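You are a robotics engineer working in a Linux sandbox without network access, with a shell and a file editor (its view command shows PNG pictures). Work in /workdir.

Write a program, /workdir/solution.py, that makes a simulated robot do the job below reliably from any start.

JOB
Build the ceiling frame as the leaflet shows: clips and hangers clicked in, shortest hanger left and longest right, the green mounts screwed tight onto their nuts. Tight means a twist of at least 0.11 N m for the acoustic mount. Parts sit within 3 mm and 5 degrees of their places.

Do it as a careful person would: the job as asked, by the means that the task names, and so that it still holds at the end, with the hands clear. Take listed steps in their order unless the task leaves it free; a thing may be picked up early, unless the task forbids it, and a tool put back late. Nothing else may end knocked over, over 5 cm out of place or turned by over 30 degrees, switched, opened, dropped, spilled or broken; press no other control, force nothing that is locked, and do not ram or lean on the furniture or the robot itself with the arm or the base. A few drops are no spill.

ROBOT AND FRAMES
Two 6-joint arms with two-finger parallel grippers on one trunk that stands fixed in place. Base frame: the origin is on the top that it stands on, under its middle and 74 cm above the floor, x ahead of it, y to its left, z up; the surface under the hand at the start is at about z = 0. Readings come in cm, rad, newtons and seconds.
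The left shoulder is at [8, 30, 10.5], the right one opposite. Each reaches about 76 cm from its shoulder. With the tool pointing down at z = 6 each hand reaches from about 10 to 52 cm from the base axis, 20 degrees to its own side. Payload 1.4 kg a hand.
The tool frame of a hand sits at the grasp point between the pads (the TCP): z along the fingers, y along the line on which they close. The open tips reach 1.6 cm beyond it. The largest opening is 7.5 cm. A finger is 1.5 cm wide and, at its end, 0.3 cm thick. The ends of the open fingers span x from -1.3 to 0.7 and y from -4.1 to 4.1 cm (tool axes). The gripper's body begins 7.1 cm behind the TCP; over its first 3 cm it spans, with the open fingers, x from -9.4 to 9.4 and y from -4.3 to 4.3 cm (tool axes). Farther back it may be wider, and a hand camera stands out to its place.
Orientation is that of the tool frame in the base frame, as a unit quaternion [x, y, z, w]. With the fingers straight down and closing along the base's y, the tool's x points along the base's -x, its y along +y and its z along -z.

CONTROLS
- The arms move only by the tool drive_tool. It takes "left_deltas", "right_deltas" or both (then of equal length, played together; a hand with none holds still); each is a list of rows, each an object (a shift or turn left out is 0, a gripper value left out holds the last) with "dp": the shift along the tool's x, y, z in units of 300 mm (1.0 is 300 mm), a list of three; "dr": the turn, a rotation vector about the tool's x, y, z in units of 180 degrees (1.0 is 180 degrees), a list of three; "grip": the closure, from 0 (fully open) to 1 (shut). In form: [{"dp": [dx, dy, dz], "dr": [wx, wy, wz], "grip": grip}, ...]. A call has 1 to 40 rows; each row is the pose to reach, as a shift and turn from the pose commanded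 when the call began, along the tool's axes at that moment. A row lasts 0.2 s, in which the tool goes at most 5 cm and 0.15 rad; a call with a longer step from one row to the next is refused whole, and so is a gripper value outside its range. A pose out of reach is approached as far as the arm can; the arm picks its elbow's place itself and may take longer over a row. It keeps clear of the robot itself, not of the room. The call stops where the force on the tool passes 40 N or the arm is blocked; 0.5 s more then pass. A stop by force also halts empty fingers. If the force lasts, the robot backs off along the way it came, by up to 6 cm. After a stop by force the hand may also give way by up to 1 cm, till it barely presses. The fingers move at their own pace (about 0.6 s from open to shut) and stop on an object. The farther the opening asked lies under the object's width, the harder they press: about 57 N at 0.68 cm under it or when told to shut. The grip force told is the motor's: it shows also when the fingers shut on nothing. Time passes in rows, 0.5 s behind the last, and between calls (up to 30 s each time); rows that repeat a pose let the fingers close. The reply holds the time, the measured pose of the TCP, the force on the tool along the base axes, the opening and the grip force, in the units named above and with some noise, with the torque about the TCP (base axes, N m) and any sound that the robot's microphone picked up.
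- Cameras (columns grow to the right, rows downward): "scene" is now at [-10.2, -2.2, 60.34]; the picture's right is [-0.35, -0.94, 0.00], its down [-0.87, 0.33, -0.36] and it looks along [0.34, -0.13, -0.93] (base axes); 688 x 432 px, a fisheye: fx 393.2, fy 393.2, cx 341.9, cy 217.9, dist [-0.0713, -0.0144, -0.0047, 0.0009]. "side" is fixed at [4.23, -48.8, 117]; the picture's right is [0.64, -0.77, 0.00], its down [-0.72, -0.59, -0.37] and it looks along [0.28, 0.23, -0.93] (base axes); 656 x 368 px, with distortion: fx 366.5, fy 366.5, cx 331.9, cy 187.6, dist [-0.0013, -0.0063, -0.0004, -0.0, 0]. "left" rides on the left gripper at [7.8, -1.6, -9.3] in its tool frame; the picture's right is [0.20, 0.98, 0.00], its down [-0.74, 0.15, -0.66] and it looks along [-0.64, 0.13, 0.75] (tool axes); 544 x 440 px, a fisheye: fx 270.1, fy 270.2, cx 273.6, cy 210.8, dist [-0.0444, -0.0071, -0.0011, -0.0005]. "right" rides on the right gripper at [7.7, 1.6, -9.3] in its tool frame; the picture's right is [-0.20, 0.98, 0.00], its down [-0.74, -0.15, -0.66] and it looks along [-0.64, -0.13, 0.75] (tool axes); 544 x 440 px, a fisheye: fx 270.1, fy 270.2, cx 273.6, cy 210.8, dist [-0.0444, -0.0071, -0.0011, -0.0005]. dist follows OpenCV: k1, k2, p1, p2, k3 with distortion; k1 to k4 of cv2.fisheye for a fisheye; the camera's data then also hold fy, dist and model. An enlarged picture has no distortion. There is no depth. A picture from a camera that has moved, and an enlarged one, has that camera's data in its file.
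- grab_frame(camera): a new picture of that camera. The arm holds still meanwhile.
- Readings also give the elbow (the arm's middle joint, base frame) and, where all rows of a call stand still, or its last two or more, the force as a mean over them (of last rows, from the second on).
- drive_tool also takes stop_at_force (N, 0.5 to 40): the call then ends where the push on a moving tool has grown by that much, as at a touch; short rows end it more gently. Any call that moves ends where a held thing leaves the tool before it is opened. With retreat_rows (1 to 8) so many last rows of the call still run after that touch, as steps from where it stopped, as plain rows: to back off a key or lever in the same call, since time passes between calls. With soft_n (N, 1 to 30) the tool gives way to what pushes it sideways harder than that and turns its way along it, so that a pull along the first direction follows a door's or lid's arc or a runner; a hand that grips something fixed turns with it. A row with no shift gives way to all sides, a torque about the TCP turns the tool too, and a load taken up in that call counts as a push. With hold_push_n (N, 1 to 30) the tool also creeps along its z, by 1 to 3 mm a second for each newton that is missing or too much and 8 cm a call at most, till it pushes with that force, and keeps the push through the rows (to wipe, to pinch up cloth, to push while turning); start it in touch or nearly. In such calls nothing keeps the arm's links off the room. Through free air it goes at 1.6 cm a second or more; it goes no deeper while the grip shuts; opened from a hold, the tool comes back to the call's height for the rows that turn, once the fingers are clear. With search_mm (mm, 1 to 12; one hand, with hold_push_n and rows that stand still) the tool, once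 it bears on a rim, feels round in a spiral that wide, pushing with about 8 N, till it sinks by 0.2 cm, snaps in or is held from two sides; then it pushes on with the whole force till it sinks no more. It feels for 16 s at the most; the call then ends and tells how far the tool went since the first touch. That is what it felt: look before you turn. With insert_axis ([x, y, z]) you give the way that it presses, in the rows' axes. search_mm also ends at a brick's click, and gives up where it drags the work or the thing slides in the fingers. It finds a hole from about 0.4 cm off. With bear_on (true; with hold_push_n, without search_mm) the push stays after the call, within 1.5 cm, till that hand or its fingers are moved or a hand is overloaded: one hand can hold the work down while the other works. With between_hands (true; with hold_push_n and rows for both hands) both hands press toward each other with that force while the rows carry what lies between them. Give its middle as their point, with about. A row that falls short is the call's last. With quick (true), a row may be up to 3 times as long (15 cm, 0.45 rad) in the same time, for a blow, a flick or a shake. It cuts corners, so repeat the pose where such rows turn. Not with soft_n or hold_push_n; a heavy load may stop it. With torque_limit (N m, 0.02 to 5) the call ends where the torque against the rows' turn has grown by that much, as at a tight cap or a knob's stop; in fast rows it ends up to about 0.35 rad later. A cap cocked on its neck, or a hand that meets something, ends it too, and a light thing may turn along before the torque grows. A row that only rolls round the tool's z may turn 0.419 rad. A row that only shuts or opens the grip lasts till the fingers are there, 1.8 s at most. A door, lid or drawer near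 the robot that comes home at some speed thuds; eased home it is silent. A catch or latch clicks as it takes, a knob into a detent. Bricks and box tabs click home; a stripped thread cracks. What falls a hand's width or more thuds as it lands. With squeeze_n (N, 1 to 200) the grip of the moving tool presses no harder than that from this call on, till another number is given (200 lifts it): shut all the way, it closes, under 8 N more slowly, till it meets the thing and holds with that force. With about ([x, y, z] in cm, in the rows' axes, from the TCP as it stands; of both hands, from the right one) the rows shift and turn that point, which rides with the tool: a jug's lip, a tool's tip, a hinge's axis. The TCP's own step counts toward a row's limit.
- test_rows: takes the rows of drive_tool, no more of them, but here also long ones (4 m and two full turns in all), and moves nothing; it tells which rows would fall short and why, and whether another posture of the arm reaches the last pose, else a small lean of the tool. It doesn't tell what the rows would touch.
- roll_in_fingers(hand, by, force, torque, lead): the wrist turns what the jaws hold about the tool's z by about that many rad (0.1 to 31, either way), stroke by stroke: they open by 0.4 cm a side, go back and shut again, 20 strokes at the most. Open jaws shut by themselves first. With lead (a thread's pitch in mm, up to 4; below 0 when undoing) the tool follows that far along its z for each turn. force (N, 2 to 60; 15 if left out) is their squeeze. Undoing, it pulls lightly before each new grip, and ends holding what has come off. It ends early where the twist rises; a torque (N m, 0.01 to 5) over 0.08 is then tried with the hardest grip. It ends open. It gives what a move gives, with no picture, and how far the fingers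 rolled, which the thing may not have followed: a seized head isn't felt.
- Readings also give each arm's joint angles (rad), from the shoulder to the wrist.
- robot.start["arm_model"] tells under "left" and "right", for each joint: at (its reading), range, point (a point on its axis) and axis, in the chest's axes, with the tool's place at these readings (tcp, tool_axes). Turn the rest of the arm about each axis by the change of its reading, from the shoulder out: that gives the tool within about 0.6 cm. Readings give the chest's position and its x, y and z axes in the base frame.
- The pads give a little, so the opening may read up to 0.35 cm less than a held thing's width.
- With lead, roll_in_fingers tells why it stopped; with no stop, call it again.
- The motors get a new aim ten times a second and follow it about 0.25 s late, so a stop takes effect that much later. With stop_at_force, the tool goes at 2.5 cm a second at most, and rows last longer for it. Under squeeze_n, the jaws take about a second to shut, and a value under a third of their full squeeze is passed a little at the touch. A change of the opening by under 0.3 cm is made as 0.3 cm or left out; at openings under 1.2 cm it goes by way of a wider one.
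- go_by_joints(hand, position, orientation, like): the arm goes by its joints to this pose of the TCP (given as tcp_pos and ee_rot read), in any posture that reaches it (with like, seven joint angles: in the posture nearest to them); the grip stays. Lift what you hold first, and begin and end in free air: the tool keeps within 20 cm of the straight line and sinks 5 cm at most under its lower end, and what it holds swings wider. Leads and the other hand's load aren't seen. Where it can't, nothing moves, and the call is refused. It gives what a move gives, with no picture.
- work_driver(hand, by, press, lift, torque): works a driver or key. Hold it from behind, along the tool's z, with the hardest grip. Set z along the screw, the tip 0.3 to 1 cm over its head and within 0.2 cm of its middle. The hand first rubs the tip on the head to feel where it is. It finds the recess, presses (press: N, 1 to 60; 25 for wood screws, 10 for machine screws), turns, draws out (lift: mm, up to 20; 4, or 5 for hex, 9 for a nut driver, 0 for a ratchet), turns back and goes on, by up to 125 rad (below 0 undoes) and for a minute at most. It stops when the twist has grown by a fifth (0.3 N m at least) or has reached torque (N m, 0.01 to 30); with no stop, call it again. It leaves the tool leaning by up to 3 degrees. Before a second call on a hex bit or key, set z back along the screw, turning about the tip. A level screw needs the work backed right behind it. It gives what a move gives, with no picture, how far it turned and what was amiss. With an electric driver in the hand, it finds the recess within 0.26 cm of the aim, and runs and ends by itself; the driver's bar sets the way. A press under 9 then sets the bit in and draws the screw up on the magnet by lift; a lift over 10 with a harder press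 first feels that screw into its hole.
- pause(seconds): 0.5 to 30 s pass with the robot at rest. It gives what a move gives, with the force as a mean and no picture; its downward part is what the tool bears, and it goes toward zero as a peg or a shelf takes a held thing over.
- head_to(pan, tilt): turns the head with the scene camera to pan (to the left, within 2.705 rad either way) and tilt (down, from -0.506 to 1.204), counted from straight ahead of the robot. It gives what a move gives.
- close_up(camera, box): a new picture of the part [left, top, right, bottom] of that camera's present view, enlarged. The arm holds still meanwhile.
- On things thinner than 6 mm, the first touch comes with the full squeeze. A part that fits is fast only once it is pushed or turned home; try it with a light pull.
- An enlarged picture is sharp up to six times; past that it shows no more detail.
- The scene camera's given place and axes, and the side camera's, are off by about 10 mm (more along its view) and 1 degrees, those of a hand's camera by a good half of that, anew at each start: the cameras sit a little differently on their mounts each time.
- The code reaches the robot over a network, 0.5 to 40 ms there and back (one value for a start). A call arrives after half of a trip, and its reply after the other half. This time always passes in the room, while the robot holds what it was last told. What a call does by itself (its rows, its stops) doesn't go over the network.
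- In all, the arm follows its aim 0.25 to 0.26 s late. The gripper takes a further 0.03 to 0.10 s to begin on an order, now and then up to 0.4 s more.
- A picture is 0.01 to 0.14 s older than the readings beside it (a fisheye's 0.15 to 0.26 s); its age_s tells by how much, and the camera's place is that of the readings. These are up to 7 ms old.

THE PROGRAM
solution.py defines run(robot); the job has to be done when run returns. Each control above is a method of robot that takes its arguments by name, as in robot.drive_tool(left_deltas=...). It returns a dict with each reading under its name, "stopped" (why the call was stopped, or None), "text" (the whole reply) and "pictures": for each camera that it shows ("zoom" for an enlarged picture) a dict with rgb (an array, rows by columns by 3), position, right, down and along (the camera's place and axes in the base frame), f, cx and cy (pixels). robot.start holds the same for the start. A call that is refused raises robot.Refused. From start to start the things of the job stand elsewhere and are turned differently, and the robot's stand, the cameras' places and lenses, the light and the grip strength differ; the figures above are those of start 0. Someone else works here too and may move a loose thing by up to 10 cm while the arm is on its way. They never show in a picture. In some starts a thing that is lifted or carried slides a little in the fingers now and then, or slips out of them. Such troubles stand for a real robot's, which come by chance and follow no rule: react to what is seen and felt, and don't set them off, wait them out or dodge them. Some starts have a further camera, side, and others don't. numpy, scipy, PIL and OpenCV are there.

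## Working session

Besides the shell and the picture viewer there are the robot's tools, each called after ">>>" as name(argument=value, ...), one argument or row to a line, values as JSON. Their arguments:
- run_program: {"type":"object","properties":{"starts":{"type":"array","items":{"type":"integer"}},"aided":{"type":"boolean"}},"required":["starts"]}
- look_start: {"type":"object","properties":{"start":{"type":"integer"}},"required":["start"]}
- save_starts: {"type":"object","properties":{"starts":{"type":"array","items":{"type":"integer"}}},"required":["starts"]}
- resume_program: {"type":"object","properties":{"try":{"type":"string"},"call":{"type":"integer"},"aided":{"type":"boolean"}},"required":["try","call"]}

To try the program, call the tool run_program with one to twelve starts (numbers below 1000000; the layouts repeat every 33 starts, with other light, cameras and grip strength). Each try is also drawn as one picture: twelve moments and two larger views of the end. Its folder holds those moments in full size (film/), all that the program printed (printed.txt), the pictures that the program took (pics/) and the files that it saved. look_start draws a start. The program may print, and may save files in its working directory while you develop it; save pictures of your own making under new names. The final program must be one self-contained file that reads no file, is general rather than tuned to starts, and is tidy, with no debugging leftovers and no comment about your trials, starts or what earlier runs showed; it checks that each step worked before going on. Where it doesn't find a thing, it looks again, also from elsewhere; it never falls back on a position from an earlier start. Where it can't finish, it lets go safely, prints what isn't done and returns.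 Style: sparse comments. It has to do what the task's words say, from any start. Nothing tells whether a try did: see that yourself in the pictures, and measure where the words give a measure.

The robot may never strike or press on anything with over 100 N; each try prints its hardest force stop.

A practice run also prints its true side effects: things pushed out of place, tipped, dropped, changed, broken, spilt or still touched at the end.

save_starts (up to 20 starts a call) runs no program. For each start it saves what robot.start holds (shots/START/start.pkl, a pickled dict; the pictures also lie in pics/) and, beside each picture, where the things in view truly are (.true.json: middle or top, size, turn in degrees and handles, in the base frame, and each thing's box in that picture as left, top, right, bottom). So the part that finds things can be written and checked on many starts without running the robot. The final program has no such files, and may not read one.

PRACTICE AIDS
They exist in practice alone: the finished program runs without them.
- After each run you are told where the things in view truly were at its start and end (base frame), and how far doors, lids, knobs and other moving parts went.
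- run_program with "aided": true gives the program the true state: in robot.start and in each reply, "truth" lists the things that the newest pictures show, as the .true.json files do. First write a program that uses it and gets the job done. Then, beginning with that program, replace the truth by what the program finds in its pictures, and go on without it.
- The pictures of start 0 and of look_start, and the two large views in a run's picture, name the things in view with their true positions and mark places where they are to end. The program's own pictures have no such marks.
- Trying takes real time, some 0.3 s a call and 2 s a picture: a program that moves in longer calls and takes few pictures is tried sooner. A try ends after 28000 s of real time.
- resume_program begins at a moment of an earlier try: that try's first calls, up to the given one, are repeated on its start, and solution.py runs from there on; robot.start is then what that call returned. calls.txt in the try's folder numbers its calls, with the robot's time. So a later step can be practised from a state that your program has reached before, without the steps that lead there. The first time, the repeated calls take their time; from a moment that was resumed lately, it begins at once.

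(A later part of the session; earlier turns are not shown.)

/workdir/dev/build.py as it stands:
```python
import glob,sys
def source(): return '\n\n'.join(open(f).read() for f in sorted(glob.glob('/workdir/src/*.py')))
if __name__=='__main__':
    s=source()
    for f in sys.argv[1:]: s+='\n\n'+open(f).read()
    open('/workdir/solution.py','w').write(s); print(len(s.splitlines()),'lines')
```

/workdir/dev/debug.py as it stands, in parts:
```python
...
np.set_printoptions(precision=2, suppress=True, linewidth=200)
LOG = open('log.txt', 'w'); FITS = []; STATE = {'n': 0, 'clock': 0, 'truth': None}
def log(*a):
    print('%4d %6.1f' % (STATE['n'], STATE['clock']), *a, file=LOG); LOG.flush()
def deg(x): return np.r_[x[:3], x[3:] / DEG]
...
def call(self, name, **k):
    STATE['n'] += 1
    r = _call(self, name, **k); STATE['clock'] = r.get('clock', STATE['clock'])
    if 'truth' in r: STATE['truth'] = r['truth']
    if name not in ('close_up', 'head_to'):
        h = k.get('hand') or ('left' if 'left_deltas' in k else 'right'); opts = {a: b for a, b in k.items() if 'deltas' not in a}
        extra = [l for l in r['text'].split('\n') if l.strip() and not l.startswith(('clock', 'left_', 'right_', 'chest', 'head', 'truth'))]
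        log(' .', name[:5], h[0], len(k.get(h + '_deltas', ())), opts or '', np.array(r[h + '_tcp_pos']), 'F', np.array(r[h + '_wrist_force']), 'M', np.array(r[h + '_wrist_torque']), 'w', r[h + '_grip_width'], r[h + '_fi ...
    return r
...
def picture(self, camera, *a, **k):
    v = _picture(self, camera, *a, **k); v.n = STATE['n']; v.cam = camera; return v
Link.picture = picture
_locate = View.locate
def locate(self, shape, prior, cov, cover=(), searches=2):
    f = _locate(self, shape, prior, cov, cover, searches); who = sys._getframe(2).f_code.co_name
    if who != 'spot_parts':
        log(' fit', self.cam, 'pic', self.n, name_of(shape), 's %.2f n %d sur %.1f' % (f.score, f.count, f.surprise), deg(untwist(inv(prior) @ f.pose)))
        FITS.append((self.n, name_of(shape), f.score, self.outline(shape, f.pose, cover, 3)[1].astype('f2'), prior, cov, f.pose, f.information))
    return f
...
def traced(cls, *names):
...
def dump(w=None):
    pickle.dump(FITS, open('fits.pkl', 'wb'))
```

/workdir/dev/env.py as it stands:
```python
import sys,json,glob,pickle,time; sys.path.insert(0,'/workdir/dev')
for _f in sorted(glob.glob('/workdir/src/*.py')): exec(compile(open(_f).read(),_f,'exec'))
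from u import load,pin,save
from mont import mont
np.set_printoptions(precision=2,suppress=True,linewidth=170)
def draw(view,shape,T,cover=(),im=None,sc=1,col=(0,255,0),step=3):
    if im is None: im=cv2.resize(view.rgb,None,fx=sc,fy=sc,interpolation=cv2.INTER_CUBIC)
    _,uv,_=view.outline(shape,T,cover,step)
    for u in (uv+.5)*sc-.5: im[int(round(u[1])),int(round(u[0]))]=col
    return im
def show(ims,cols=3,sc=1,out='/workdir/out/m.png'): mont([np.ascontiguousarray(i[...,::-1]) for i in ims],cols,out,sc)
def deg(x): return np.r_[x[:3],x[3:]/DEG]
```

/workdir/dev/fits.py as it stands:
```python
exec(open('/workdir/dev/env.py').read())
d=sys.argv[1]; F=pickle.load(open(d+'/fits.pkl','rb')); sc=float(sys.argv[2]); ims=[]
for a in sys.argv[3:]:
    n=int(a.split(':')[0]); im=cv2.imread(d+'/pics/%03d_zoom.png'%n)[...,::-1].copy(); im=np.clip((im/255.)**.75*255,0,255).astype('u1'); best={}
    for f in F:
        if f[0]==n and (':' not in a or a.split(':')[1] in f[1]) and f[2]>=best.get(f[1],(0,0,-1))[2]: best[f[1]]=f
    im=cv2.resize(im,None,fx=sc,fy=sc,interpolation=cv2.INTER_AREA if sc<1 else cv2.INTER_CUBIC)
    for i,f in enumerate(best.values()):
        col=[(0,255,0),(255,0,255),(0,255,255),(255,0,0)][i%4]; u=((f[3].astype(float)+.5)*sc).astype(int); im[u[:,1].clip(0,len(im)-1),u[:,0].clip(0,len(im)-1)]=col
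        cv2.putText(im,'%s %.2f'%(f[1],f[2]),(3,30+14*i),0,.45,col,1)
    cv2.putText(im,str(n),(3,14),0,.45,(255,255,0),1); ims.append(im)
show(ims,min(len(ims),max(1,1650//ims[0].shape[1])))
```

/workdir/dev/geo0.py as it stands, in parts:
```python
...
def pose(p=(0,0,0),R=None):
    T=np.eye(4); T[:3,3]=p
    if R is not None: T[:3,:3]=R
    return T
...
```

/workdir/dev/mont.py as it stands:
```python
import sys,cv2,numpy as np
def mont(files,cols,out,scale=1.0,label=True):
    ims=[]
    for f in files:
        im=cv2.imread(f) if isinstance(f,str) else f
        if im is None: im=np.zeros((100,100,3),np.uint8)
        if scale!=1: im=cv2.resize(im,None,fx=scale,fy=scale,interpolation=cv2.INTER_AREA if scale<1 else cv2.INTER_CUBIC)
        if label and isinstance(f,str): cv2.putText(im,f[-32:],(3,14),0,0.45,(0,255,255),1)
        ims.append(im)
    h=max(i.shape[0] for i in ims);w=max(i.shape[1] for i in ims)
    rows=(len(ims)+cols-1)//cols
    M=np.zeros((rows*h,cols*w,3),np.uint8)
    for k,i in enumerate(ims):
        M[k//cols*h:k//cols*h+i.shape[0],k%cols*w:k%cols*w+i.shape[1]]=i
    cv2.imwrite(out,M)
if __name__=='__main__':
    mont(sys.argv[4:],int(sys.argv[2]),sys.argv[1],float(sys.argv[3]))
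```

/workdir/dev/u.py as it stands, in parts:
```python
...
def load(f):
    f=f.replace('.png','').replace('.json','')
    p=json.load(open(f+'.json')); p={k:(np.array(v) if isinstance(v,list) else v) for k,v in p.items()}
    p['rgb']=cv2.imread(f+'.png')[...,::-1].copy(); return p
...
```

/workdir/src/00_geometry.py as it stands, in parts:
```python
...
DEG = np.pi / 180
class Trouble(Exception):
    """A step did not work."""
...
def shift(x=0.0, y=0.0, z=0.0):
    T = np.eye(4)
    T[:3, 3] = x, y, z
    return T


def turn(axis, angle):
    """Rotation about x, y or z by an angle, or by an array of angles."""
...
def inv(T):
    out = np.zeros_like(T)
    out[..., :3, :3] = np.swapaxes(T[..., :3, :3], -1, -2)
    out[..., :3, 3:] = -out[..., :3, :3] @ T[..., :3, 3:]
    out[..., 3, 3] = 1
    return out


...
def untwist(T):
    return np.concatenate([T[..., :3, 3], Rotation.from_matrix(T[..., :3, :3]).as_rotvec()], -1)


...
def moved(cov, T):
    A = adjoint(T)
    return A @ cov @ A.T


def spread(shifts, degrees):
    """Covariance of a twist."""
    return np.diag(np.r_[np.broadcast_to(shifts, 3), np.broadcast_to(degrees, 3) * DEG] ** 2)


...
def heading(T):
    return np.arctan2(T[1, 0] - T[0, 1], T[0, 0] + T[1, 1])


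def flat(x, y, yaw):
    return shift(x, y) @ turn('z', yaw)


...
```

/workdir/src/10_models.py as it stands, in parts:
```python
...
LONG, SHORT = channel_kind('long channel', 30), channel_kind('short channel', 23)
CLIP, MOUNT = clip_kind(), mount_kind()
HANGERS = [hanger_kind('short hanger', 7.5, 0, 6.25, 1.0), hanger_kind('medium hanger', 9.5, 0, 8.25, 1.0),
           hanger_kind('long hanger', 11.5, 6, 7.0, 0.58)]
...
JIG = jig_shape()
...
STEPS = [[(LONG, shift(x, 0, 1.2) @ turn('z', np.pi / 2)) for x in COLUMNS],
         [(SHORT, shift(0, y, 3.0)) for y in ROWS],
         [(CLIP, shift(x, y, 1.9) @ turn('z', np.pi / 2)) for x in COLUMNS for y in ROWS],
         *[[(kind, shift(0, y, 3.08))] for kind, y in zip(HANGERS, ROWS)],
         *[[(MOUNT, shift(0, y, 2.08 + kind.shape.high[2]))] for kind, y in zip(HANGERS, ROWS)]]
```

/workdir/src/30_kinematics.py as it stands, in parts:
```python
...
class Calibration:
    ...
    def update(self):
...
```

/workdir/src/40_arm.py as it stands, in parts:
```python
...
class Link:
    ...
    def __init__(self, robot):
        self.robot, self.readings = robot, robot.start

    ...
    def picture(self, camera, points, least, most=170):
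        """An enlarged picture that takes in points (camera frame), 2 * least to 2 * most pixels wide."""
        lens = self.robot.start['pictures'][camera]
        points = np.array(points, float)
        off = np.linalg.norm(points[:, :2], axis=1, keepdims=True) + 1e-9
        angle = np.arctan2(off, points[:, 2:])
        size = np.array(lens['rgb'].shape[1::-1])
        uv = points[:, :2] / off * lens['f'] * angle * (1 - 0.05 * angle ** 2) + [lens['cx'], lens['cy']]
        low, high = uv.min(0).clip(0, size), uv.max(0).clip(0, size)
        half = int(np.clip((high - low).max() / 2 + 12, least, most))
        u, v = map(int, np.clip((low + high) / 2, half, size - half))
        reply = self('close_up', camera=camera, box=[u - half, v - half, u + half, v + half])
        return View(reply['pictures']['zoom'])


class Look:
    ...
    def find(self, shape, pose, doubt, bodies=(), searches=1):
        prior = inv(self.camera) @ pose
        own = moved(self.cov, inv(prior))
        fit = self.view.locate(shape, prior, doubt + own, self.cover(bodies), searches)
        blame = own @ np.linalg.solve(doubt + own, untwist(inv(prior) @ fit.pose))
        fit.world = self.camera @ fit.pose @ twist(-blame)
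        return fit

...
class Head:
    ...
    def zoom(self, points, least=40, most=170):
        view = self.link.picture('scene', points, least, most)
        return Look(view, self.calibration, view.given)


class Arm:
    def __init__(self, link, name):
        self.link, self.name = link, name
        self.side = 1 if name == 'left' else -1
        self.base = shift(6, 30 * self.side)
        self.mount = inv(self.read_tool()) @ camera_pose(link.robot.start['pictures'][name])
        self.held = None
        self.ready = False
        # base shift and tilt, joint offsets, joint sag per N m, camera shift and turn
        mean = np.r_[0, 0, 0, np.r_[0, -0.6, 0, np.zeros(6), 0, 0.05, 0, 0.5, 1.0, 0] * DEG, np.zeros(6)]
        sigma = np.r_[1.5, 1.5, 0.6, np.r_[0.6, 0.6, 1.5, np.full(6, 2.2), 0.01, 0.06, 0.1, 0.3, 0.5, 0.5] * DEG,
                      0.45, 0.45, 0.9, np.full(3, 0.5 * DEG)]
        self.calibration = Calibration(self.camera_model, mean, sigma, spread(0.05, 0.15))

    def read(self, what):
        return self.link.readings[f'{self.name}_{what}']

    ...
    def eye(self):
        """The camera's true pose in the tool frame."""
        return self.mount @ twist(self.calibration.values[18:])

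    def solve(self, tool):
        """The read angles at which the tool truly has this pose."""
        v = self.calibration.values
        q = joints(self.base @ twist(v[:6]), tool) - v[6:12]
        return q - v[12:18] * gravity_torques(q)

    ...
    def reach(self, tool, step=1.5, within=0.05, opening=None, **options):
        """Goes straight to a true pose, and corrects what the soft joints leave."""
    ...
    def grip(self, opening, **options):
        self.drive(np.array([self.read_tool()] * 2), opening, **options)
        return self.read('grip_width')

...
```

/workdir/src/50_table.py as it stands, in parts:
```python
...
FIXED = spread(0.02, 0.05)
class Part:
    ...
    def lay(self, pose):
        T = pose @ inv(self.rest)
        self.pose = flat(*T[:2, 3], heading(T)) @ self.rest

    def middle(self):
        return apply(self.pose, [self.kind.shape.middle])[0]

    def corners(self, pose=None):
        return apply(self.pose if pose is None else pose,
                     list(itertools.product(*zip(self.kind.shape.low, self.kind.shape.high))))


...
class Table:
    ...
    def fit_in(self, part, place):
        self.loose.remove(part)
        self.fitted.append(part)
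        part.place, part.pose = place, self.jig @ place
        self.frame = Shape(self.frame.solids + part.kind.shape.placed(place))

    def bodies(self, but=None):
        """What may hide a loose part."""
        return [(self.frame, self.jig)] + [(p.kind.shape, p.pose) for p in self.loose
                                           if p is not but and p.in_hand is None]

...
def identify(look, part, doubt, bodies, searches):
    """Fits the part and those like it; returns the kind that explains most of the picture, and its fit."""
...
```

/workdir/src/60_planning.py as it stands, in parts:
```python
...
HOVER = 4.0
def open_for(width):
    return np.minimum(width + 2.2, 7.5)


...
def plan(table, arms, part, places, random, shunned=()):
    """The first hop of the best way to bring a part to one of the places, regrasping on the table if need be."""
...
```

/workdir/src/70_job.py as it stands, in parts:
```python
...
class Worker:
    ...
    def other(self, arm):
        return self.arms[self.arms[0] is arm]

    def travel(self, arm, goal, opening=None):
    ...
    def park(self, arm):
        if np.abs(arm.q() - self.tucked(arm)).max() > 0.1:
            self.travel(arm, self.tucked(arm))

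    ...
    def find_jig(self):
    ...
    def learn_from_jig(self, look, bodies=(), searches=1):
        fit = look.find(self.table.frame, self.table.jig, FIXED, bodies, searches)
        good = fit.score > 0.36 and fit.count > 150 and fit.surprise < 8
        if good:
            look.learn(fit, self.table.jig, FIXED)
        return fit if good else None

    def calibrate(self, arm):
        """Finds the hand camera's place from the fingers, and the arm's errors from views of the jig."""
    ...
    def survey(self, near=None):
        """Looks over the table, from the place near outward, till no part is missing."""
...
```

```bash
cd /workdir && python3 - <<'E'
import pickle,json,glob
b=pickle.load(open('out/boards.pkl','rb')); print(type(b), len(b)); print(b[0] if isinstance(b,list) else list(b.items())[:2])
for s in range(33):
    names={}
    for f in glob.glob(f'shots/{s}/pics/*.true.json'):
        for t in json.load(open(f))['things']: names[(t['name'],tuple(t['centre']))]=t
    print(s,len(names),end='; ')
E
```

```text
<class 'dict'> 33
[(0, array([[ 9.99926053e-01, -9.44045576e-03,  7.66588129e-03,
         3.74493206e+01],
       [ 9.43787288e-03,  9.99955393e-01,  3.73038164e-04,
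        -1.65364687e+01],
       [-7.66906098e-03, -3.00660966e-04,  9.99970547e-01,
        -1.98533718e+00],
       [ 0.00000000e+00,  0.00000000e+00,  0.00000000e+00,
         1.00000000e+00]])), (1, array([[ 9.99984858e-01, -1.47719787e-03,  5.30104172e-03,
         3.48328922e+01],
       [ 1.46736943e-03,  9.99997198e-01,  1.85746925e-03,
         1.22673664e+01],
       [-5.30377071e-03, -1.84966254e-03,  9.99984224e-01,
        -1.12396505e-01],
       [ 0.00000000e+00,  0.00000000e+00,  0.00000000e+00,
         1.00000000e+00]]))]
0 16; 1 16; 2 16; 3 16; 4 16; 5 16; 6 16; 7 16; 8 16; 9 16; 10 16; 11 16; 12 16; 13 16; 14 16; 15 16; 16 16; 17 16; 18 16; 19 16; 20 16; 21 16; 22 16; 23 16; 24 16; 25 16; 26 16; 27 16; 28 16; 29 16; 30 16; 31 16; 32 16; 
```

```bash
cd /workdir && cat > dev/sim.py <<'E'
exec(open('/workdir/dev/env.py').read())
class FakeRobot:
    class Refused(Exception): pass
    def __init__(self,s): self.start=pickle.load(open(f'/workdir/shots/{s}/start.pkl','rb'))
NAMES={'long channel':LONG,'short channel':SHORT,'saddle clip':CLIP,'acoustic mount':MOUNT,**{k.name:k for k in HANGERS}}
def part_of(t):
    k=NAMES[t['name']]; rest=k.rests[0]
    return Part(k,rest,flat(*t['centre'][:2],t['yaw']*DEG)@rest)
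def world(s):
    w=Worker(FakeRobot(s)); B=pickle.load(open('/workdir/out/boards.pkl','rb'))[s]
    w.table.jig=flat(36 if B[0,3]>32.5 else 30,B[1,3],heading(B)); w.table.leaflet=w.table.jig@shift(17.2)@turn('y',32*DEG)
    w.table.loose=[part_of(t) for t in json.load(open(f'/workdir/shots/{s}/pics/000_scene.true.json'))['things']]
    for p in w.table.loose: p.vague=False
    for a in w.arms: a.ready=True
    return w
E
cat > dev/t_plan.py <<'E'
exec(open('/workdir/dev/sim.py').read())
for s in map(int,sys.argv[1:]):
    w=world(s); t=w.table; t0=time.time(); out=[]
    for step in STEPS:
        places=[p for _,p in step]; kind=step[0][0]
        while places:
            cands=[p for p in t.loose if p.kind is kind]
            if not cands: break
            hops=[h for h in (plan(t,w.arms,p,places,w.random) for p in cands) if h]
            if not hops:
                out.append('FAIL %s %s'%(kind.name,[p.middle()[:2].round() for p in cands])); p=cands[0]; t.fit_in(p,places.pop(0)); continue
            h=min(hops,key=lambda h:h.cost); seq=''
            for _ in range(6):
                T=h.target[1]@kind.grasps[h.grasp]; T0=h.part.pose@kind.grasps[h.grasp]
                seq+='%s%d'%(h.arm.name[0].upper(),np.arccos(-T[2,2])/DEG)
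                if h.place is not None: break
                h.part.rest,h.part.pose=h.target; h=plan(t,w.arms,h.part,places,w.random)
                if h is None: break
            if h is None or h.place is None: out.append('LOST '+kind.name+seq); t.fit_in(cands[0],places.pop(0)); continue
            out.append(kind.name[0]+kind.name.split()[-1][0]+':'+seq); t.fit_in(h.part,h.place); places=[p for p in places if p is not h.place]
    print(s,t.jig[:2,3].round(),' '.join(out),'%.0fs'%(time.time()-t0),flush=True)
E
timeout 550 python3 dev/t_plan.py 0 1 2
```

```text
0 [ 36. -17.] lc:R7 lc:R7 sc:R7 sc:L15 sc:L24 cc:R6 cc:R6 cc:R6 cc:R11 cc:R36 FAIL clip [array([ 56., -70.])] sh:L59R11 mh:L17R59R11 lh:L68R11 mm:L24 mm:L32R15 11s
1 [36. 12.] lc:R15 lc:L15 sc:L7 sc:L7 sc:L7 cc:R6 cc:R18 cc:R11 cc:R6L6 cc:R0L6 cc:R18L6 sh:L59L6 FAIL medium hanger [array([43., 65.])] lh:L4L59L24 mm:L15 mm:L24L15 11s
2 [36. -1.] lc:R7 lc:R15 sc:R7 sc:L7 sc:L7 cc:R6 cc:R6 cc:R6 cc:R18 cc:R11 cc:R18L6 sh:L1L59L11 mh:L0L59R18 lh:L59R18 mm:L15 mm:L24 11s
```

```bash
cd /workdir && cat > src/80_skills.py <<'E'
# ---------------------------------------------------------------- handling

GRIPPED = spread((0.25, 0.06, 0.25), (1.5, 3, 1.5))


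class Builder(Worker):
    def sight(self, arm, part):
        """Finds a loose part with the hand camera; returns its pose as the arm has to aim at it."""
        look = arm.look(part.corners(), 70)
        doubt = part.doubt(0.6, 3) if part.vague else part.doubt(0.3, 2)
        kind, fit, rest = identify(look, part, doubt, self.table.bodies(but=part), 2)
        if fit.score < 0.36:
            raise Trouble(f'the {part.kind.name} is not where it was')
        part.kind, part.rest, part.vague = kind, rest, False
        part.lay(fit.world)
        return look.seen(fit)

    def look_at_held(self, arm, points=()):
        """Measures how the part sits in the fingers, in a picture that also takes in points."""
        part = arm.held
        look = arm.look(np.vstack([part.corners(arm.tool() @ part.in_hand), *points]), 70)
        fit = look.view.locate(part.kind.shape, inv(arm.eye()) @ part.in_hand,
                               moved(GRIPPED, inv(part.in_hand)), look.riders, 2)
        if fit.score < 0.33:
            raise Trouble(f'the {part.kind.name} is not seen in the fingers')
        part.in_hand = arm.eye() @ fit.pose
        look.riders.append((part.kind.shape, fit.pose, 0.1))
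        return look

    def pick(self, hop):
        arm, part = hop.arm, hop.part
        grasp, width = part.kind.grasps[hop.grasp], part.kind.widths[hop.grasp]
        self.park(self.other(arm))
        self.calibrate(arm)
        self.travel(arm, arm.solve(shift(z=HOVER) @ part.pose @ grasp), open_for(width))
        seen = self.sight(arm, part)
        arm.reach(shift(z=2.0) @ seen @ grasp, within=0.15)
        seen = self.sight(arm, part)
        if not arm.reach(seen @ grasp, step=0.7, within=0.08):
            raise Trouble(f'the fingers do not get to the {part.kind.name}')
        tool = arm.tool()
        if abs(arm.grip(0) - width + 0.15) > 0.35:
            raise Trouble(f'the fingers have missed the {part.kind.name}')
        part.in_hand, arm.held = inv(tool) @ seen, part
        part.in_hand[1, 3] = inv(grasp)[1, 3]
        self.look_at_held(arm)
        arm.reach(shift(z=HOVER) @ tool, within=1.0)

    def aim(self, arm, place):
        """The tool pose, as the arm has to aim, that has the held part at its place in the jig."""
        part = arm.held
        look = self.look_at_held(arm, [part.corners(self.table.jig @ place)])
        fit = self.learn_from_jig(look, searches=2)
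        if not fit:
            raise Trouble('the jig is not seen from the hand')
        return look.seen(fit) @ place @ inv(part.in_hand)

    def line_up(self, arm, place, entry):
        """Brings the held part to entry cm over its place."""
        self.travel(arm, arm.solve(shift(z=HOVER) @ self.table.jig @ place @ inv(arm.held.in_hand)))
        goal = self.aim(arm, place)
        for _ in range(4):
            arm.reach(shift(z=entry) @ goal, step=0.7)
            goal = self.aim(arm, place)
            error = untwist(arm.tool() @ arm.held.in_hand @ inv(goal @ arm.held.in_hand))
            off = (arm.tool() @ arm.held.in_hand - goal @ arm.held.in_hand)[:3, 3]
            log('LINEUP', off, error[3:] / DEG)
            if np.hypot(*off[:2]) < 0.08:
                break
        return goal

    def let_go(self, arm, width):
        part, arm.held = arm.held, None
        part.pose, part.in_hand = arm.tool() @ part.in_hand, None
        arm.grip(width + 0.9)
        arm.reach(shift(z=HOVER) @ arm.tool(), within=1.0)

    def inspect(self, arm, part, place):
        """Where a part lies, measured from its place in the jig."""
        look = arm.look(part.corners(self.table.jig @ place), 90)
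        look.riders.append((part.kind.shape, inv(look.camera) @ self.table.jig @ place, 0.1))
        frame = look.find(self.table.frame, self.table.jig, FIXED, (), 2)
        fit = look.view.locate(part.kind.shape, frame.pose @ place, spread(0.2, 1.5),
                               look.riders[:-1] + [(self.table.frame, frame.pose, 0)], 2)
        log('INSPECT', part.kind.name, '%.2f %.2f' % (frame.score, fit.score), deg(untwist(inv(frame.pose @ place) @ fit.pose)))

    def lay_channel(self, hop, place):
        arm = hop.arm
        goal = self.line_up(arm, place, 1.5)
        arm.reach(shift(z=0.05) @ goal, step=0.4, within=0.3)
        self.let_go(arm, 4.7)
        self.inspect(arm, hop.part, place)
E
python3 - <<'E'
import re
s=open('/workdir/dev/debug.py').read()
s=s.replace("extra = [l for l in r['text'].split('\\n') if l.strip() and not l.startswith(('clock', 'left_', 'right_', 'chest', 'head', 'truth'))]",
"extra = [l for l in r['text'].split('\\n') if l.strip() and not l.startswith(('clock', 'left_', 'right_', 'chest', 'head', 'truth')) and 'joints allow' not in l]")
s+='''
traced(Builder, 'pick', 'sight', 'line_up', 'let_go', 'lay_channel', 'put_down', 'press_in', 'screw_on')
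KINDS = [LONG, SHORT, CLIP, MOUNT] + HANGERS
def shared(w):
    return [w.link, JIG] + KINDS + [r for k in KINDS for r in k.rests] + [p for s in STEPS for _, p in s] + [w.head.calibration.model] + w.arms + [Part, Table, Shape, Hop]
def checkpoint(w, **more):
    S = shared(w)
    class P(pickle.Pickler):
        def persistent_id(self, o): return next((i for i, x in enumerate(S) if x is o), None)
    cal = lambda c: {k: v for k, v in c.__dict__.items() if k != 'model'}
    with open('cp_%d.pkl' % STATE['n'], 'wb') as f:
        P(f).dump(dict(table=w.table, head=cal(w.head.calibration), arms=[({k: v for k, v in a.__dict__.items() if k != 'calibration'}, cal(a.calibration)) for a in w.arms], more=more, lenses={k: {**v, 'rgb': v['rgb'] * 0} for k, v in w.link.start['pictures'].items()}))
    log('CHECKPOINT', STATE['n'])
def restore(robot, folder, n):
    class R:
        start = pickle.load(open('/workdir/shots/0/start.pkl', 'rb')); Refused = robot.Refused
    w = Builder(R); S = shared(w)
    class U(pickle.Unpickler):
        def persistent_load(self, i): return S[i]
    d = U(open('/workdir/runs/%s/cp_%d.pkl' % (folder, n), 'rb')).load()
    w.table = d['table']; w.head.calibration.__dict__.update(d['head'])
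    for a, (own, cal) in zip(w.arms, d['arms']): a.__dict__.update(own); a.calibration.__dict__.update(cal)
    w.link.robot = robot; w.link.start = {'pictures': d['lenses']}; STATE['n'] = n
    w.link('pause', seconds=0.5)
    return w, d['more']
def truth_of(name):
    return [(t['centre'], t.get('yaw'), t.get('tilt')) for t in STATE['truth'] or [] if name in t['name']]
'''
open('/workdir/dev/debug.py','w').write(s)
s=open('/workdir/src/40_arm.py').read()
s=s.replace("self.robot, self.readings = robot, robot.start","self.robot = robot\n        self.start = self.readings = robot.start").replace("self.robot.start['pictures'][camera]","self.start['pictures'][camera]").replace("link.robot.start[","link.start[")
open('/workdir/src/40_arm.py','w').write(s)
E
cat > exp/t2.py <<'E'
def run(robot):
    w=Builder(robot); t=w.table
    try:
        w.find_jig(); w.survey()
        for p in t.loose: log('PART',p.kind.name,p.middle(),round(heading(p.pose@inv(p.rest))/DEG))
        for a in w.arms: w.calibrate(a); w.park(a)
        w.link('pause',seconds=0.5); checkpoint(w)
        for step in STEPS[:2]:
            places=[p for _,p in step]; kind=step[0][0]
            while places:
                hop=min(filter(None,(plan(t,w.arms,p,places,w.random) for p in t.loose if p.kind is kind)),key=lambda h:h.cost)
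                w.pick(hop); place=inv(t.jig)@hop.target[1]
                w.lay_channel(hop,place); t.fit_in(hop.part,hop.place); places=[p for p in places if p is not hop.place]
                w.link('pause',seconds=0.5); checkpoint(w)
    except Exception: traceback.print_exc(file=sys.stdout)
    dump()
E
python3 dev/build.py dev/debug.py exp/t2.py
```

```text
1417 lines
```

>>> run_program(
  starts=[2],
)

```text
start 2: the program ran to its end; ended at 183 s after 152 calls; force stops 0; side effects: cf long0 is still touched; picture: runs/012_start2/film.png
truly, at the start (base frame, cm): long channel middle [28.2, -24.1, 0.9], turned 9.0 degrees; long channel middle [29.7, -34.3, 0.9], turned -2.0 degrees; short channel middle [14.1, -6.1, 0.9], turned 82.0 degrees; short channel middle [22.3, 21.0, 0.9], turned 12.0 degrees; short channel middle [36.6, 36.2, 0.9], turned -4.0 degrees; saddle clip middle [16.6, -49.6, 1.6], turned -125.0 degrees; saddle clip middle [22.9, -58.5, 1.6], turned -149.0 degrees; saddle clip middle [34.9, -50.6, 1.6], turned 21.0 degrees; saddle clip middle [25.0, -50.0, 1.6], turned -116.0 degrees; saddle clip middle [51.0, -37.6, 1.6], turned -80.0 degrees; saddle clip middle [53.4, -47.1, 1.6], turned 157.0 degrees; short hanger middle [38.0, 47.2, 1.3], turned -28.0 degrees; medium hanger middle [27.9, 50.5, 1.3], turned -110.0 degrees; long hanger middle [18.1, 45.4, 1.0], turned -52.0 degrees; acoustic mount middle [44.0, 20.5, 1.5], turned 54.0 degrees; acoustic mount middle [46.3, 28.3, 1.5], turned -105.0 degrees
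truly, at the end (base frame, cm): long channel middle [43.5, -2.3, 6.4], turned 89.0 degrees; long channel middle [28.8, -2.0, 2.1], turned 90.0 degrees; short channel middle [14.1, -6.1, 0.9], turned 82.0 degrees; short channel middle [22.3, 21.0, 0.9], turned 12.0 degrees; short channel middle [36.6, 36.2, 0.9], turned -4.0 degrees; saddle clip middle [16.6, -49.6, 1.6], turned -125.0 degrees; saddle clip middle [22.9, -58.5, 1.6], turned -149.0 degrees; saddle clip middle [34.9, -50.6, 1.6], turned 21.0 degrees; saddle clip middle [25.0, -50.0, 1.6], turned -116.0 degrees; saddle clip middle [53.4, -47.1, 1.6], turned 157.0 degrees; short hanger middle [38.0, 47.2, 1.3], turned -28.0 degrees; medium hanger middle [27.9, 50.5, 1.3], turned -110.0 degrees; long hanger middle [18.1, 45.4, 1.0], turned -52.0 degrees; acoustic mount middle [44.0, 20.5, 1.5], turned 54.0 degrees; acoustic mount middle [46.3, 28.3, 1.5], turned -105.0 degrees; acoustic mount middle [57.8, 47.5, 1.5], turned -106.0 degrees
Traceback (most recent call last):
  File "solution.py", line 1414, in run
    w.lay_channel(hop,place); t.fit_in(hop.part,hop.place); places=[p for p in places if p is not hop.place]
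    ~~~~~~~~~~~~~^^^^^^^^^^^
  File "solution.py", line 1366, in g
    try: return fn(self, *a, **k)
                ~~^^^^^^^^^^^^^^^
  File "solution.py", line 1321, in lay_channel
    goal = self.line_up(arm, place, 1.5)
  File "solution.py", line 1366, in g
    try: return fn(self, *a, **k)
                ~~^^^^^^^^^^^^^^^
  File "solution.py", line 1293, in line_up
    goal = self.aim(arm, place)
  File "solution.py", line 1287, in aim
    raise Trouble('the jig is not seen from the hand')
<run_path>.Trouble: the jig is not seen from the hand
```

```bash
cd /workdir && sed -n '/CHECKPOINT/,$p' runs/012_start2/log.txt | cut -c1-210; tail -3 runs/012_start2/calls.txt | cut -c1-200
```

```text
  89  122.6 CHECKPOINT 89
  89  122.6 > pick 
  89  122.6 > park left
  89  122.6 > calibrate right
  90  125.7  . drive r 10  [ 29.34 -34.45   6.11] F [-0.6  0.   0.8] M [-0.02  0.   -0.03] w 6.91 0.3  
  90  125.7 > sight right long channel
  91  125.7  fit right pic 91 long channel s 0.65 n 320 sur 0.6 [-0.15 -0.2  -0.03 -0.06  0.06  0.69]
  91  125.7  fit right pic 91 short channel s 0.51 n 341 sur 0.6 [ 0.16 -0.19 -0.02 -0.1   0.12  0.71]
  91  125.7  fit right pic 91 short channel s 0.54 n 367 sur 0.5 [-0.06 -0.15 -0.03 -0.13  0.07  0.71]
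  91  125.7  fit right pic 91 short channel s 0.46 n 306 sur 0.5 [-0.12 -0.24 -0.02 -0.04  0.09  0.7 ]
  92  127.4  . drive r 2  [ 29.36 -33.87   3.86] F [ 0.4 -0.5  0.3] M [-0.01  0.03 -0.02] w 6.91 0.0  
  92  127.4 > sight right long channel
  93  127.4  fit right pic 93 long channel s 0.62 n 281 sur 1.3 [-0.02  0.12 -0.09  0.34  0.34 -0.43]
  93  127.4  fit right pic 93 short channel s 0.49 n 303 sur 1.2 [-0.    0.11 -0.07  0.24  0.43 -0.4 ]
  93  127.4  fit right pic 93 short channel s 0.54 n 349 sur 1.5 [-0.11  0.09 -0.1   0.38  0.39 -0.41]
  93  127.4  fit right pic 93 short channel s 0.44 n 246 sur 1.2 [ 0.26  0.13 -0.03  0.11  0.52 -0.36]
  94  129.3  . drive r 3  [ 29.55 -33.84   1.79] F [-0.4  0.5  0.8] M [0.03 0.05 0.04] w 6.91 0.1  
  95  130.0  . drive r 1  [ 29.28 -33.9    1.65] F [ 1.4 -0.1 -0.2] M [0.08 0.01 0.  ] w 6.91 0.1  
  96  130.7  . drive r 1  [ 29.23 -34.02   1.76] F [-0.4 -0.4 -1.4] M [-0.02  0.   -0.02] w 6.91 0.1  
  97  131.6  . drive r 1  [ 29.51 -34.14   1.94] F [ 2.7 -0.1  1.1] M [ 0.01  0.05 -0.04] w 6.91 0.0  
  98  132.3  . drive r 1  [ 29.5  -34.05   1.94] F [2.8 0.1 0.9] M [0.02 0.03 0.04] w 6.91 0.0  
  99  133.9  . drive r 2  [ 29.45 -34.06   1.92] F [ 0.4  0.2 -0.3] M [-0.02 -0.03 -0.03] w 4.64 57.0  
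 100  133.9  fit right pic 100 long channel s 0.51 n 213 sur 0.9 [-0.   -0.03  0.17 -0.91  0.04 -0.19]
 101  135.3  . drive r 3  [ 29.38 -34.1    5.53] F [ 0.3 -0.2 -2.5] M [-0.05 -0.05 -0.02] w 4.64 57.1  
 101  135.3 > lay_channel  
 101  135.3 > line_up right  
 102  138.8  . drive r 15  [29.01 -2.66  7.22] F [ 1.4  1.9 -1. ] M [-0.02  0.03 -0.01] w 4.64 56.8  
 103  138.8  fit right pic 103 long channel s 0.60 n 250 sur 4.0 [ 0.02  0.16 -0.19  5.69 -0.51 -0.02]
 103  138.8  fit right pic 103 frame s 0.60 n 422 sur 6.5 [-0.31  0.41  0.01  0.04  0.02  0.51]
 104  140.6  . drive r 4  [28.47 -2.09  4.94] F [-1.5 -1.1 -1.2] M [-0.08 -0.05 -0.03] w 4.64 56.5  
 105  141.3  . drive r 1  [28.61 -2.13  4.72] F [ 1.9  2.3 -0.4] M [-0.01  0.03 -0.03] w 4.64 57.1  
 106  142.1  . drive r 1  [28.58 -2.16  4.71] F [-1.6 -0.4 -0.8] M [ 0.01  0.02 -0.04] w 4.64 57.0  
 107  142.8  . drive r 1  [28.56 -2.16  4.75] F [ 2.8  2.7 -0.8] M [-0.01  0.04  0.03] w 4.64 56.9  
 108  143.5  . drive r 1  [28.55 -2.16  4.85] F [ 2.   1.9 -0.8] M [0.   0.01 0.01] w 4.64 56.9  
 109  143.5  fit right pic 109 long channel s 0.65 n 212 sur 0.5 [-0.    0.    0.05  0.54  0.17  0.  ]
 109  143.5  fit right pic 109 frame s 0.62 n 340 sur 2.4 [-0.01 -0.12  0.11 -0.   -0.05 -0.21]
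 109  143.5 LINEUP [-0.25  0.33  1.47] [ 0.2  -0.58  0.83]
 110  144.7  . drive r 1  [28.69 -2.56  4.9 ] F [ 0.   0.4 -1.1] M [0.01 0.   0.01] w 4.64 57.0  
 111  145.4  . drive r 1  [28.79 -2.46  5.04] F [-2.3 -1.1 -1.8] M [-0.02 -0.03  0.01] w 4.64 56.9  
 112  146.2  . drive r 1  [28.84 -2.49  5.02] F [-0.8 -0.2 -1.7] M [-0.01 -0.02  0.01] w 4.64 57.1  
 113  146.9  . drive r 1  [28.9  -2.44  4.99] F [2.3 2.9 0. ] M [ 0.01  0.02 -0.01] w 4.64 57.1  
 114  147.6  . drive r 1  [28.77 -2.56  4.72] F [-0.7  1.  -0.2] M [-0.01  0.01 -0.02] w 4.64 56.9  
 115  147.6  fit right pic 115 long channel s 0.59 n 246 sur 0.1 [-0.01  0.    0.    0.02  0.26  0.07]
 115  147.6  fit right pic 115 frame s 0.61 n 340 sur 1.5 [-0.   -0.06 -0.05 -0.12  0.12 -0.19]
 115  147.6 LINEUP [-0.03 -0.09  1.44] [ 0.14  0.22 -0.04]
 116  148.8  . drive r 1  [28.78 -2.48  4.71] F [-1.2 -1.1 -1.5] M [-0.02 -0.02  0.  ] w 4.64 57.1  
 117  149.5  . drive r 1  [28.86 -2.41  4.66] F [-0.1  0.  -1.7] M [0.02 0.03 0.03] w 4.64 56.5  
 118  150.2  . drive r 1  [28.78 -2.56  4.74] F [ 1.7  1.6 -1. ] M [ 0.01 -0.03 -0.04] w 4.64 57.2  
 119  151.0  . drive r 1  [28.74 -2.49  4.73] F [ 0.2 -1.  -1.5] M [0.   0.01 0.01] w 4.64 56.8  
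 120  151.7  . drive r 1  [28.79 -2.48  4.8 ] F [-0.2  0.3 -2.4] M [ 0.   -0.01  0.03] w 4.64 57.1  
 121  151.7  fit right pic 121 long channel s 0.65 n 246 sur 0.2 [ 0.    0.01 -0.01 -0.02 -0.04 -0.07]
 121  151.7  fit right pic 121 frame s 0.63 n 340 sur 1.6 [-0.09  0.04  0.03 -0.03  0.02  0.03]
 121  151.7 LINEUP [ 0.09 -0.08  1.45] [-0.3   0.15 -0.3 ]
 122  152.9  . drive r 1  [28.84 -2.34  4.82] F [ 2.4  2.2 -1.1] M [-0.02  0.04 -0.02] w 4.64 57.0  
 123  153.6  . drive r 1  [28.65 -2.49  4.95] F [-0.4 -0.7 -2.6] M [0.   0.03 0.  ] w 4.64 56.8  
 124  154.3  . drive r 1  [28.75 -2.3   4.94] F [-0.1  0.7 -2.3] M [ 0.   -0.04  0.01] w 4.64 57.2  
 125  155.1  . drive r 1  [28.65 -2.48  4.72] F [ 0.   0.4 -0.5] M [-0.04 -0.02  0.  ] w 4.64 56.6  
 126  155.8  . drive r 1  [28.67 -2.51  4.72] F [ 1.1  0.2 -1.1] M [-0.02 -0.03  0.02] w 4.64 56.8  
 127  155.8  fit right pic 127 long channel s 0.64 n 246 sur 0.1 [-0.   -0.01  0.   -0.04  0.06  0.04]
 127  155.8  fit right pic 127 frame s 0.62 n 336 sur 1.3 [-0.07  0.06  0.02 -0.    0.06  0.04]
 127  155.8 LINEUP [-0.05 -0.09  1.39] [-0.07 -0.02  0.06]
 128  157.6  . drive r 4  [28.75 -2.39  4.21] F [0.1 0.2 2.7] M [ 0.32 -0.02 -0.03] w 4.64 57.3  
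 129  158.7  . drive r 3  [28.76 -2.37  3.99] F [-1.  -1.   2.9] M [ 0.35 -0.08  0.03] w 4.64 57.0  
 130  159.6  . drive r 2  [28.74 -2.39  3.82] F [-0.8 -1.7  6.1] M [ 0.17 -0.17  0.08] w 4.64 56.7  
 131  160.5  . drive r 2  [28.74 -2.39  3.8 ] F [-1.8 -2.1  8.4] M [ 0.28 -0.21  0.08] w 4.64 56.5  
 132  161.5  . drive r 2  [28.74 -2.39  3.79] F [-0.1 -1.2 10.1] M [ 0.12 -0.26  0.07] w 4.64 56.8  
 132  161.5 > let_go right 
 133  162.6  . drive r 2  [28.74 -2.37  3.12] F [0.8 0.1 8.8] M [-0.06 -0.29  0.04] w 5.61 0.0  
 134  163.7  . drive r 3  [28.74 -2.47  5.46] F [-1.1 -0.2  0. ] M [ 0.01 -0.04  0.01] w 5.63 0.0  
 135  164.7  . drive r 2  [28.63 -2.38  6.91] F [-0.3  0.3  0.6] M [ 0.02 -0.02 -0.02] w 5.63 0.0  
 136  164.7  fit right pic 136 frame s 0.66 n 441 sur 3.1 [-0.1   0.1   0.16  0.2  -0.06  0.04]
 136  164.7  fit right pic 136 long channel s 0.78 n 300 sur 0.1 [-0.    0.01 -0.   -0.16  0.03  0.04]
 136  164.7 INSPECT long channel 0.66 0.78 [-0.    0.01 -0.   -0.16  0.03  0.04]
 137  166.2  . pause r 0 {'seconds': 0.5} [28.64 -2.38  6.91] F [ 0.2  0.  -1.2] M [ 0.   -0.02  0.01] w 5.63 0.1  
 137  166.2 CHECKPOINT 137
 137  166.2 > pick 
 137  166.2 > park left
 137  166.2 > calibrate right
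 138  169.6  . drive r 13  [ 27.69 -23.84   6.24] F [2.1 0.8 0.5] M [ 0.03 -0.02  0.  ] w 6.93 0.1  
 138  169.6 > sight right long channel
 139  169.6  fit right pic 139 long channel s 0.80 n 324 sur 0.6 [-0.04 -0.15 -0.02 -0.12 -0.29 -0.4 ]
 139  169.6  fit right pic 139 short channel s 0.67 n 340 sur 1.0 [-0.49 -0.15 -0.03 -0.15 -0.24 -0.41]
 139  169.6  fit right pic 139 short channel s 0.61 n 271 sur 0.5 [-0.08 -0.17  0.01 -0.05 -0.25 -0.39]
 139  169.6  fit right pic 139 short channel s 0.68 n 368 sur 0.7 [ 0.19 -0.13 -0.03 -0.12 -0.28 -0.4 ]
 140  171.3  . drive r 2  [ 27.59 -24.16   4.07] F [-0.3  0.5  2. ] M [-0.01  0.02  0.  ] w 6.93 0.0  
 141  172.1  . drive r 1  [ 27.52 -24.21   3.91] F [0.6 0.5 0.9] M [0.03 0.03 0.01] w 6.93 0.1  
 141  172.1 > sight right long channel
 142  172.1  fit right pic 142 long channel s 0.70 n 273 sur 1.9 [ 0.05  0.01  0.01 -1.05 -0.37  0.35]
 142  172.1  fit right pic 142 short channel s 0.55 n 297 sur 1.7 [-0.18  0.01  0.01 -0.86 -0.32  0.34]
 142  172.1  fit right pic 142 short channel s 0.49 n 240 sur 1.5 [ 0.12  0.03  0.03 -0.78 -0.34  0.32]
 142  172.1  fit right pic 142 short channel s 0.56 n 358 sur 2.1 [-0.29 -0.01 -0.01 -0.99 -0.33  0.35]
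 143  173.9  . drive r 3  [ 27.63 -24.35   1.92] F [ 0.1 -0.2  1. ] M [0.02 0.01 0.  ] w 6.93 0.0  
 144  174.7  . drive r 1  [ 27.56 -24.2    1.87] F [1.1 0.2 0.2] M [ 0.01  0.03 -0.06] w 6.93 0.1  
 145  175.4  . drive r 1  [ 27.55 -24.17   1.88] F [ 0.   0.  -0.4] M [-0.03  0.    0.01] w 6.93 0.1  
 146  176.1  . drive r 1  [ 27.51 -24.19   1.86] F [0.  0.3 0.5] M [-0.04 -0.03  0.01] w 6.93 0.1  
 147  176.9  . drive r 1  [ 27.59 -24.21   2.01] F [ 0.6  0.1 -0.2] M [ 0.    0.01 -0.01] w 6.93 0.0  
 148  178.0  . drive r 2  [ 27.52 -24.13   2.02] F [2.9 0.1 0.2] M [0.03 0.03 0.01] w 4.64 57.2  
 149  178.0  fit right pic 149 long channel s 0.65 n 227 sur 0.9 [0.08 0.02 0.02 1.06 0.25 0.05]
 150  179.4  . drive r 3  [ 27.35 -24.25   5.59] F [-0.7  0.5 -3.4] M [ 0.   -0.06 -0.03] w 4.64 57.3  
 150  179.4 > lay_channel  
 150  179.4 > line_up right  
 151  182.5  . drive r 13  [43.43 -3.09  7.52] F [-3.2 -2.  -1.4] M [-0.02 -0.01 -0.02] w 4.64 56.4  
 152  182.5  fit right pic 152 long channel s 0.63 n 228 sur 0.2 [ 0.04 -0.   -0.   -0.04  0.13 -0.02]
 152  182.5  fit right pic 152 frame s 0.60 n 106 sur 1.9 [-0.09 -0.02  0.03 -0.05  0.06  0.28]
 152  182.5 ! trouble in line_up the jig is not seen from the hand
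 152  182.5 ! trouble in lay_channel the jig is not seen from the hand
150 179.4 s drive_tool
151 182.5 s drive_tool
152 182.6 s close_up
```

```bash
cd /workdir && python3 dev/fits.py runs/012_start2 1 100 103 127 136 149 152
```

```text
[ WARN:0@0.274] global loadsave.cpp:275 findDecoder imread_('runs/012_start2/pics/100_zoom.png'): can't open/read file: check file path/integrity
Traceback (most recent call last):
  File "/workdir/dev/fits.py", line 4, in <module>
    n=int(a.split(':')[0]); im=cv2.imread(d+'/pics/%03d_zoom.png'%n)[...,::-1].copy(); im=np.clip((im/255.)**.75*255,0,255).astype('u1'); best={}
                               ~~~~~~~~~~~~~~~~~~~~~~~~~~~~~~~~~~~~~^^^^^^^^^^
TypeError: 'NoneType' object is not subscriptable
```

View /workdir/out/m.png

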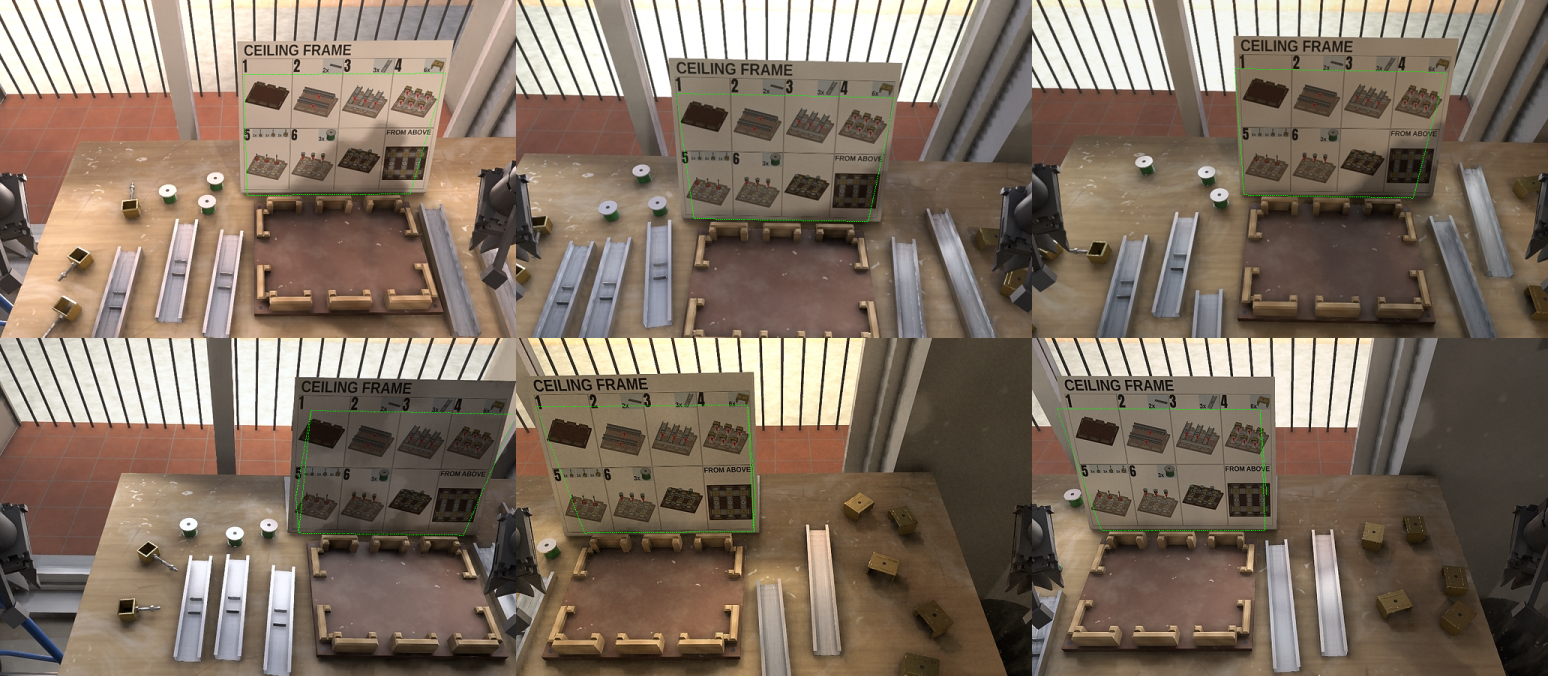

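```bash
cd /workdir && ls runs/012_start2/pics | grep png | tr '\n' ' '; ls -la runs/012_start2; du -sh runs; df -h /workdir | tail -1
```

```text
000_left.png 000_right.png 000_scene.png 000_side.png 004_zoom.png 007_zoom.png 012_zoom.png 013_zoom.png 014_zoom.png 015_zoom.png 016_zoom.png 017_zoom.png 020_zoom.png 021_zoom.png 022_zoom.png 023_zoom.png 025_zoom.png 026_zoom.png 029_zoom.png 031_zoom.png 032_zoom.png 035_zoom.png 036_zoom.png 037_zoom.png 038_zoom.png 039_zoom.png 042_zoom.png 043_zoom.png 044_zoom.png 045_zoom.png 046_zoom.png 048_zoom.png 049_zoom.png 052_zoom.png 053_zoom.png 054_zoom.png 055_zoom.png 059_zoom.png 060_zoom.png 061_zoom.png 063_zoom.png 069_zoom.png 070_zoom.png 071_zoom.png 075_zoom.png 076_zoom.png 079_zoom.png 080_zoom.png 082_zoom.png 085_zoom.png 087_zoom.png 091_zoom.png 092_zoom.png 095_zoom.png 096_zoom.png 098_zoom.png 101_zoom.png 103_zoom.png 108_zoom.png 110_zoom.png 118_zoom.png 122_zoom.png 128_zoom.png 135_zoom.png 141_zoom.png 148_zoom.png 158_zoom.png 161_zoom.png 164_zoom.png 172_zoom.png 175_zoom.png total 8456
drwxr-xr-x  4 agent agent    4096 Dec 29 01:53 .
drwxr-xr-x 25 agent agent    4096 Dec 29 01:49 ..
-rw-r--r--  1 agent agent    3120 Jan  1  1970 calls.txt
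-rw-r--r--  1 agent agent 3206232 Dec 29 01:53 cp_137.pkl
-rw-r--r--  1 agent agent 3091223 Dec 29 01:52 cp_89.pkl
drwxr-xr-x  2 agent agent    4096 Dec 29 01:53 film
-rw-r--r--  1 agent agent 1755997 Jan  1  1970 film.png
-rw-r--r--  1 agent agent  478283 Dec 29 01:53 fits.pkl
-rw-r--r--  1 agent agent   20508 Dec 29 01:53 log.txt
drwxr-xr-x  2 agent agent    4096 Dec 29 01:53 pics
-rw-r--r--  1 agent agent     739 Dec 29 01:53 printed.txt
-rw-r--r--  1 agent agent   67383 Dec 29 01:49 solution.py
525M	runs
/dev/vda        252G  2.1G   80G   3% /
```

```bash
cd /workdir && python3 - <<'E'
s=open('dev/debug.py').read()
s=s.replace("v.n = STATE['n']; v.cam = camera; return v","v.n = STATE['n']; v.cam = camera\n    cv2.imwrite('p%d.jpg' % v.n, v.rgb[..., ::-1], [1, 97]); META[v.n] = (v.f, v.centre, v.given); return v")
s=s.replace("FITS = []; STATE","FITS = []; META = {}; STATE")
s=s.replace("prior, cov, f.pose, f.information))","prior, cov, f.pose, f.information, [(c[0].solids if len(c[0].solids) < 30 else len(c[0].solids), c[1], c[2]) for c in cover] if self.cam != 'scene' else None))")
s=s.replace("pickle.dump(FITS, open('fits.pkl', 'wb'))","pickle.dump(FITS, open('fits.pkl', 'wb')); pickle.dump(META, open('meta.pkl', 'wb'))")
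s=s.replace("lenses={k: {**v, 'rgb': v['rgb'] * 0} for","lenses={k: {**v, 'rgb': v['rgb'].shape} for")
s=s.replace("w.link.start = {'pictures': d['lenses']}","w.link.start = {'pictures': {k: {**v, 'rgb': np.zeros(v['rgb']) if isinstance(v['rgb'], tuple) else v['rgb']} for k, v in d['lenses'].items()}}")
open('dev/debug.py','w').write(s)
s=open('dev/fits.py').read()
s=s.replace("im=cv2.imread(d+'/pics/%03d_zoom.png'%n)[...,::-1].copy()","im=cv2.imread(picfile(n))[...,::-1].copy()")
s=s.replace("for a in sys.argv[3:]:","""def picfile(n):
    import os
    if os.path.exists(d+'/p%d.jpg'%n): return d+'/p%d.jpg'%n
    calls=[int(l.split()[0]) for l in open(d+'/calls.txt') if 'close_up' in l]
    return sorted(glob.glob(d+'/pics/*zoom.png'))[calls.index(n)]
for a in sys.argv[3:]:""")
open('dev/fits.py','w').write(s)
E
python3 dev/fits.py runs/012_start2 1 100 103 127 136 149 152
```

```text
(no output)
```

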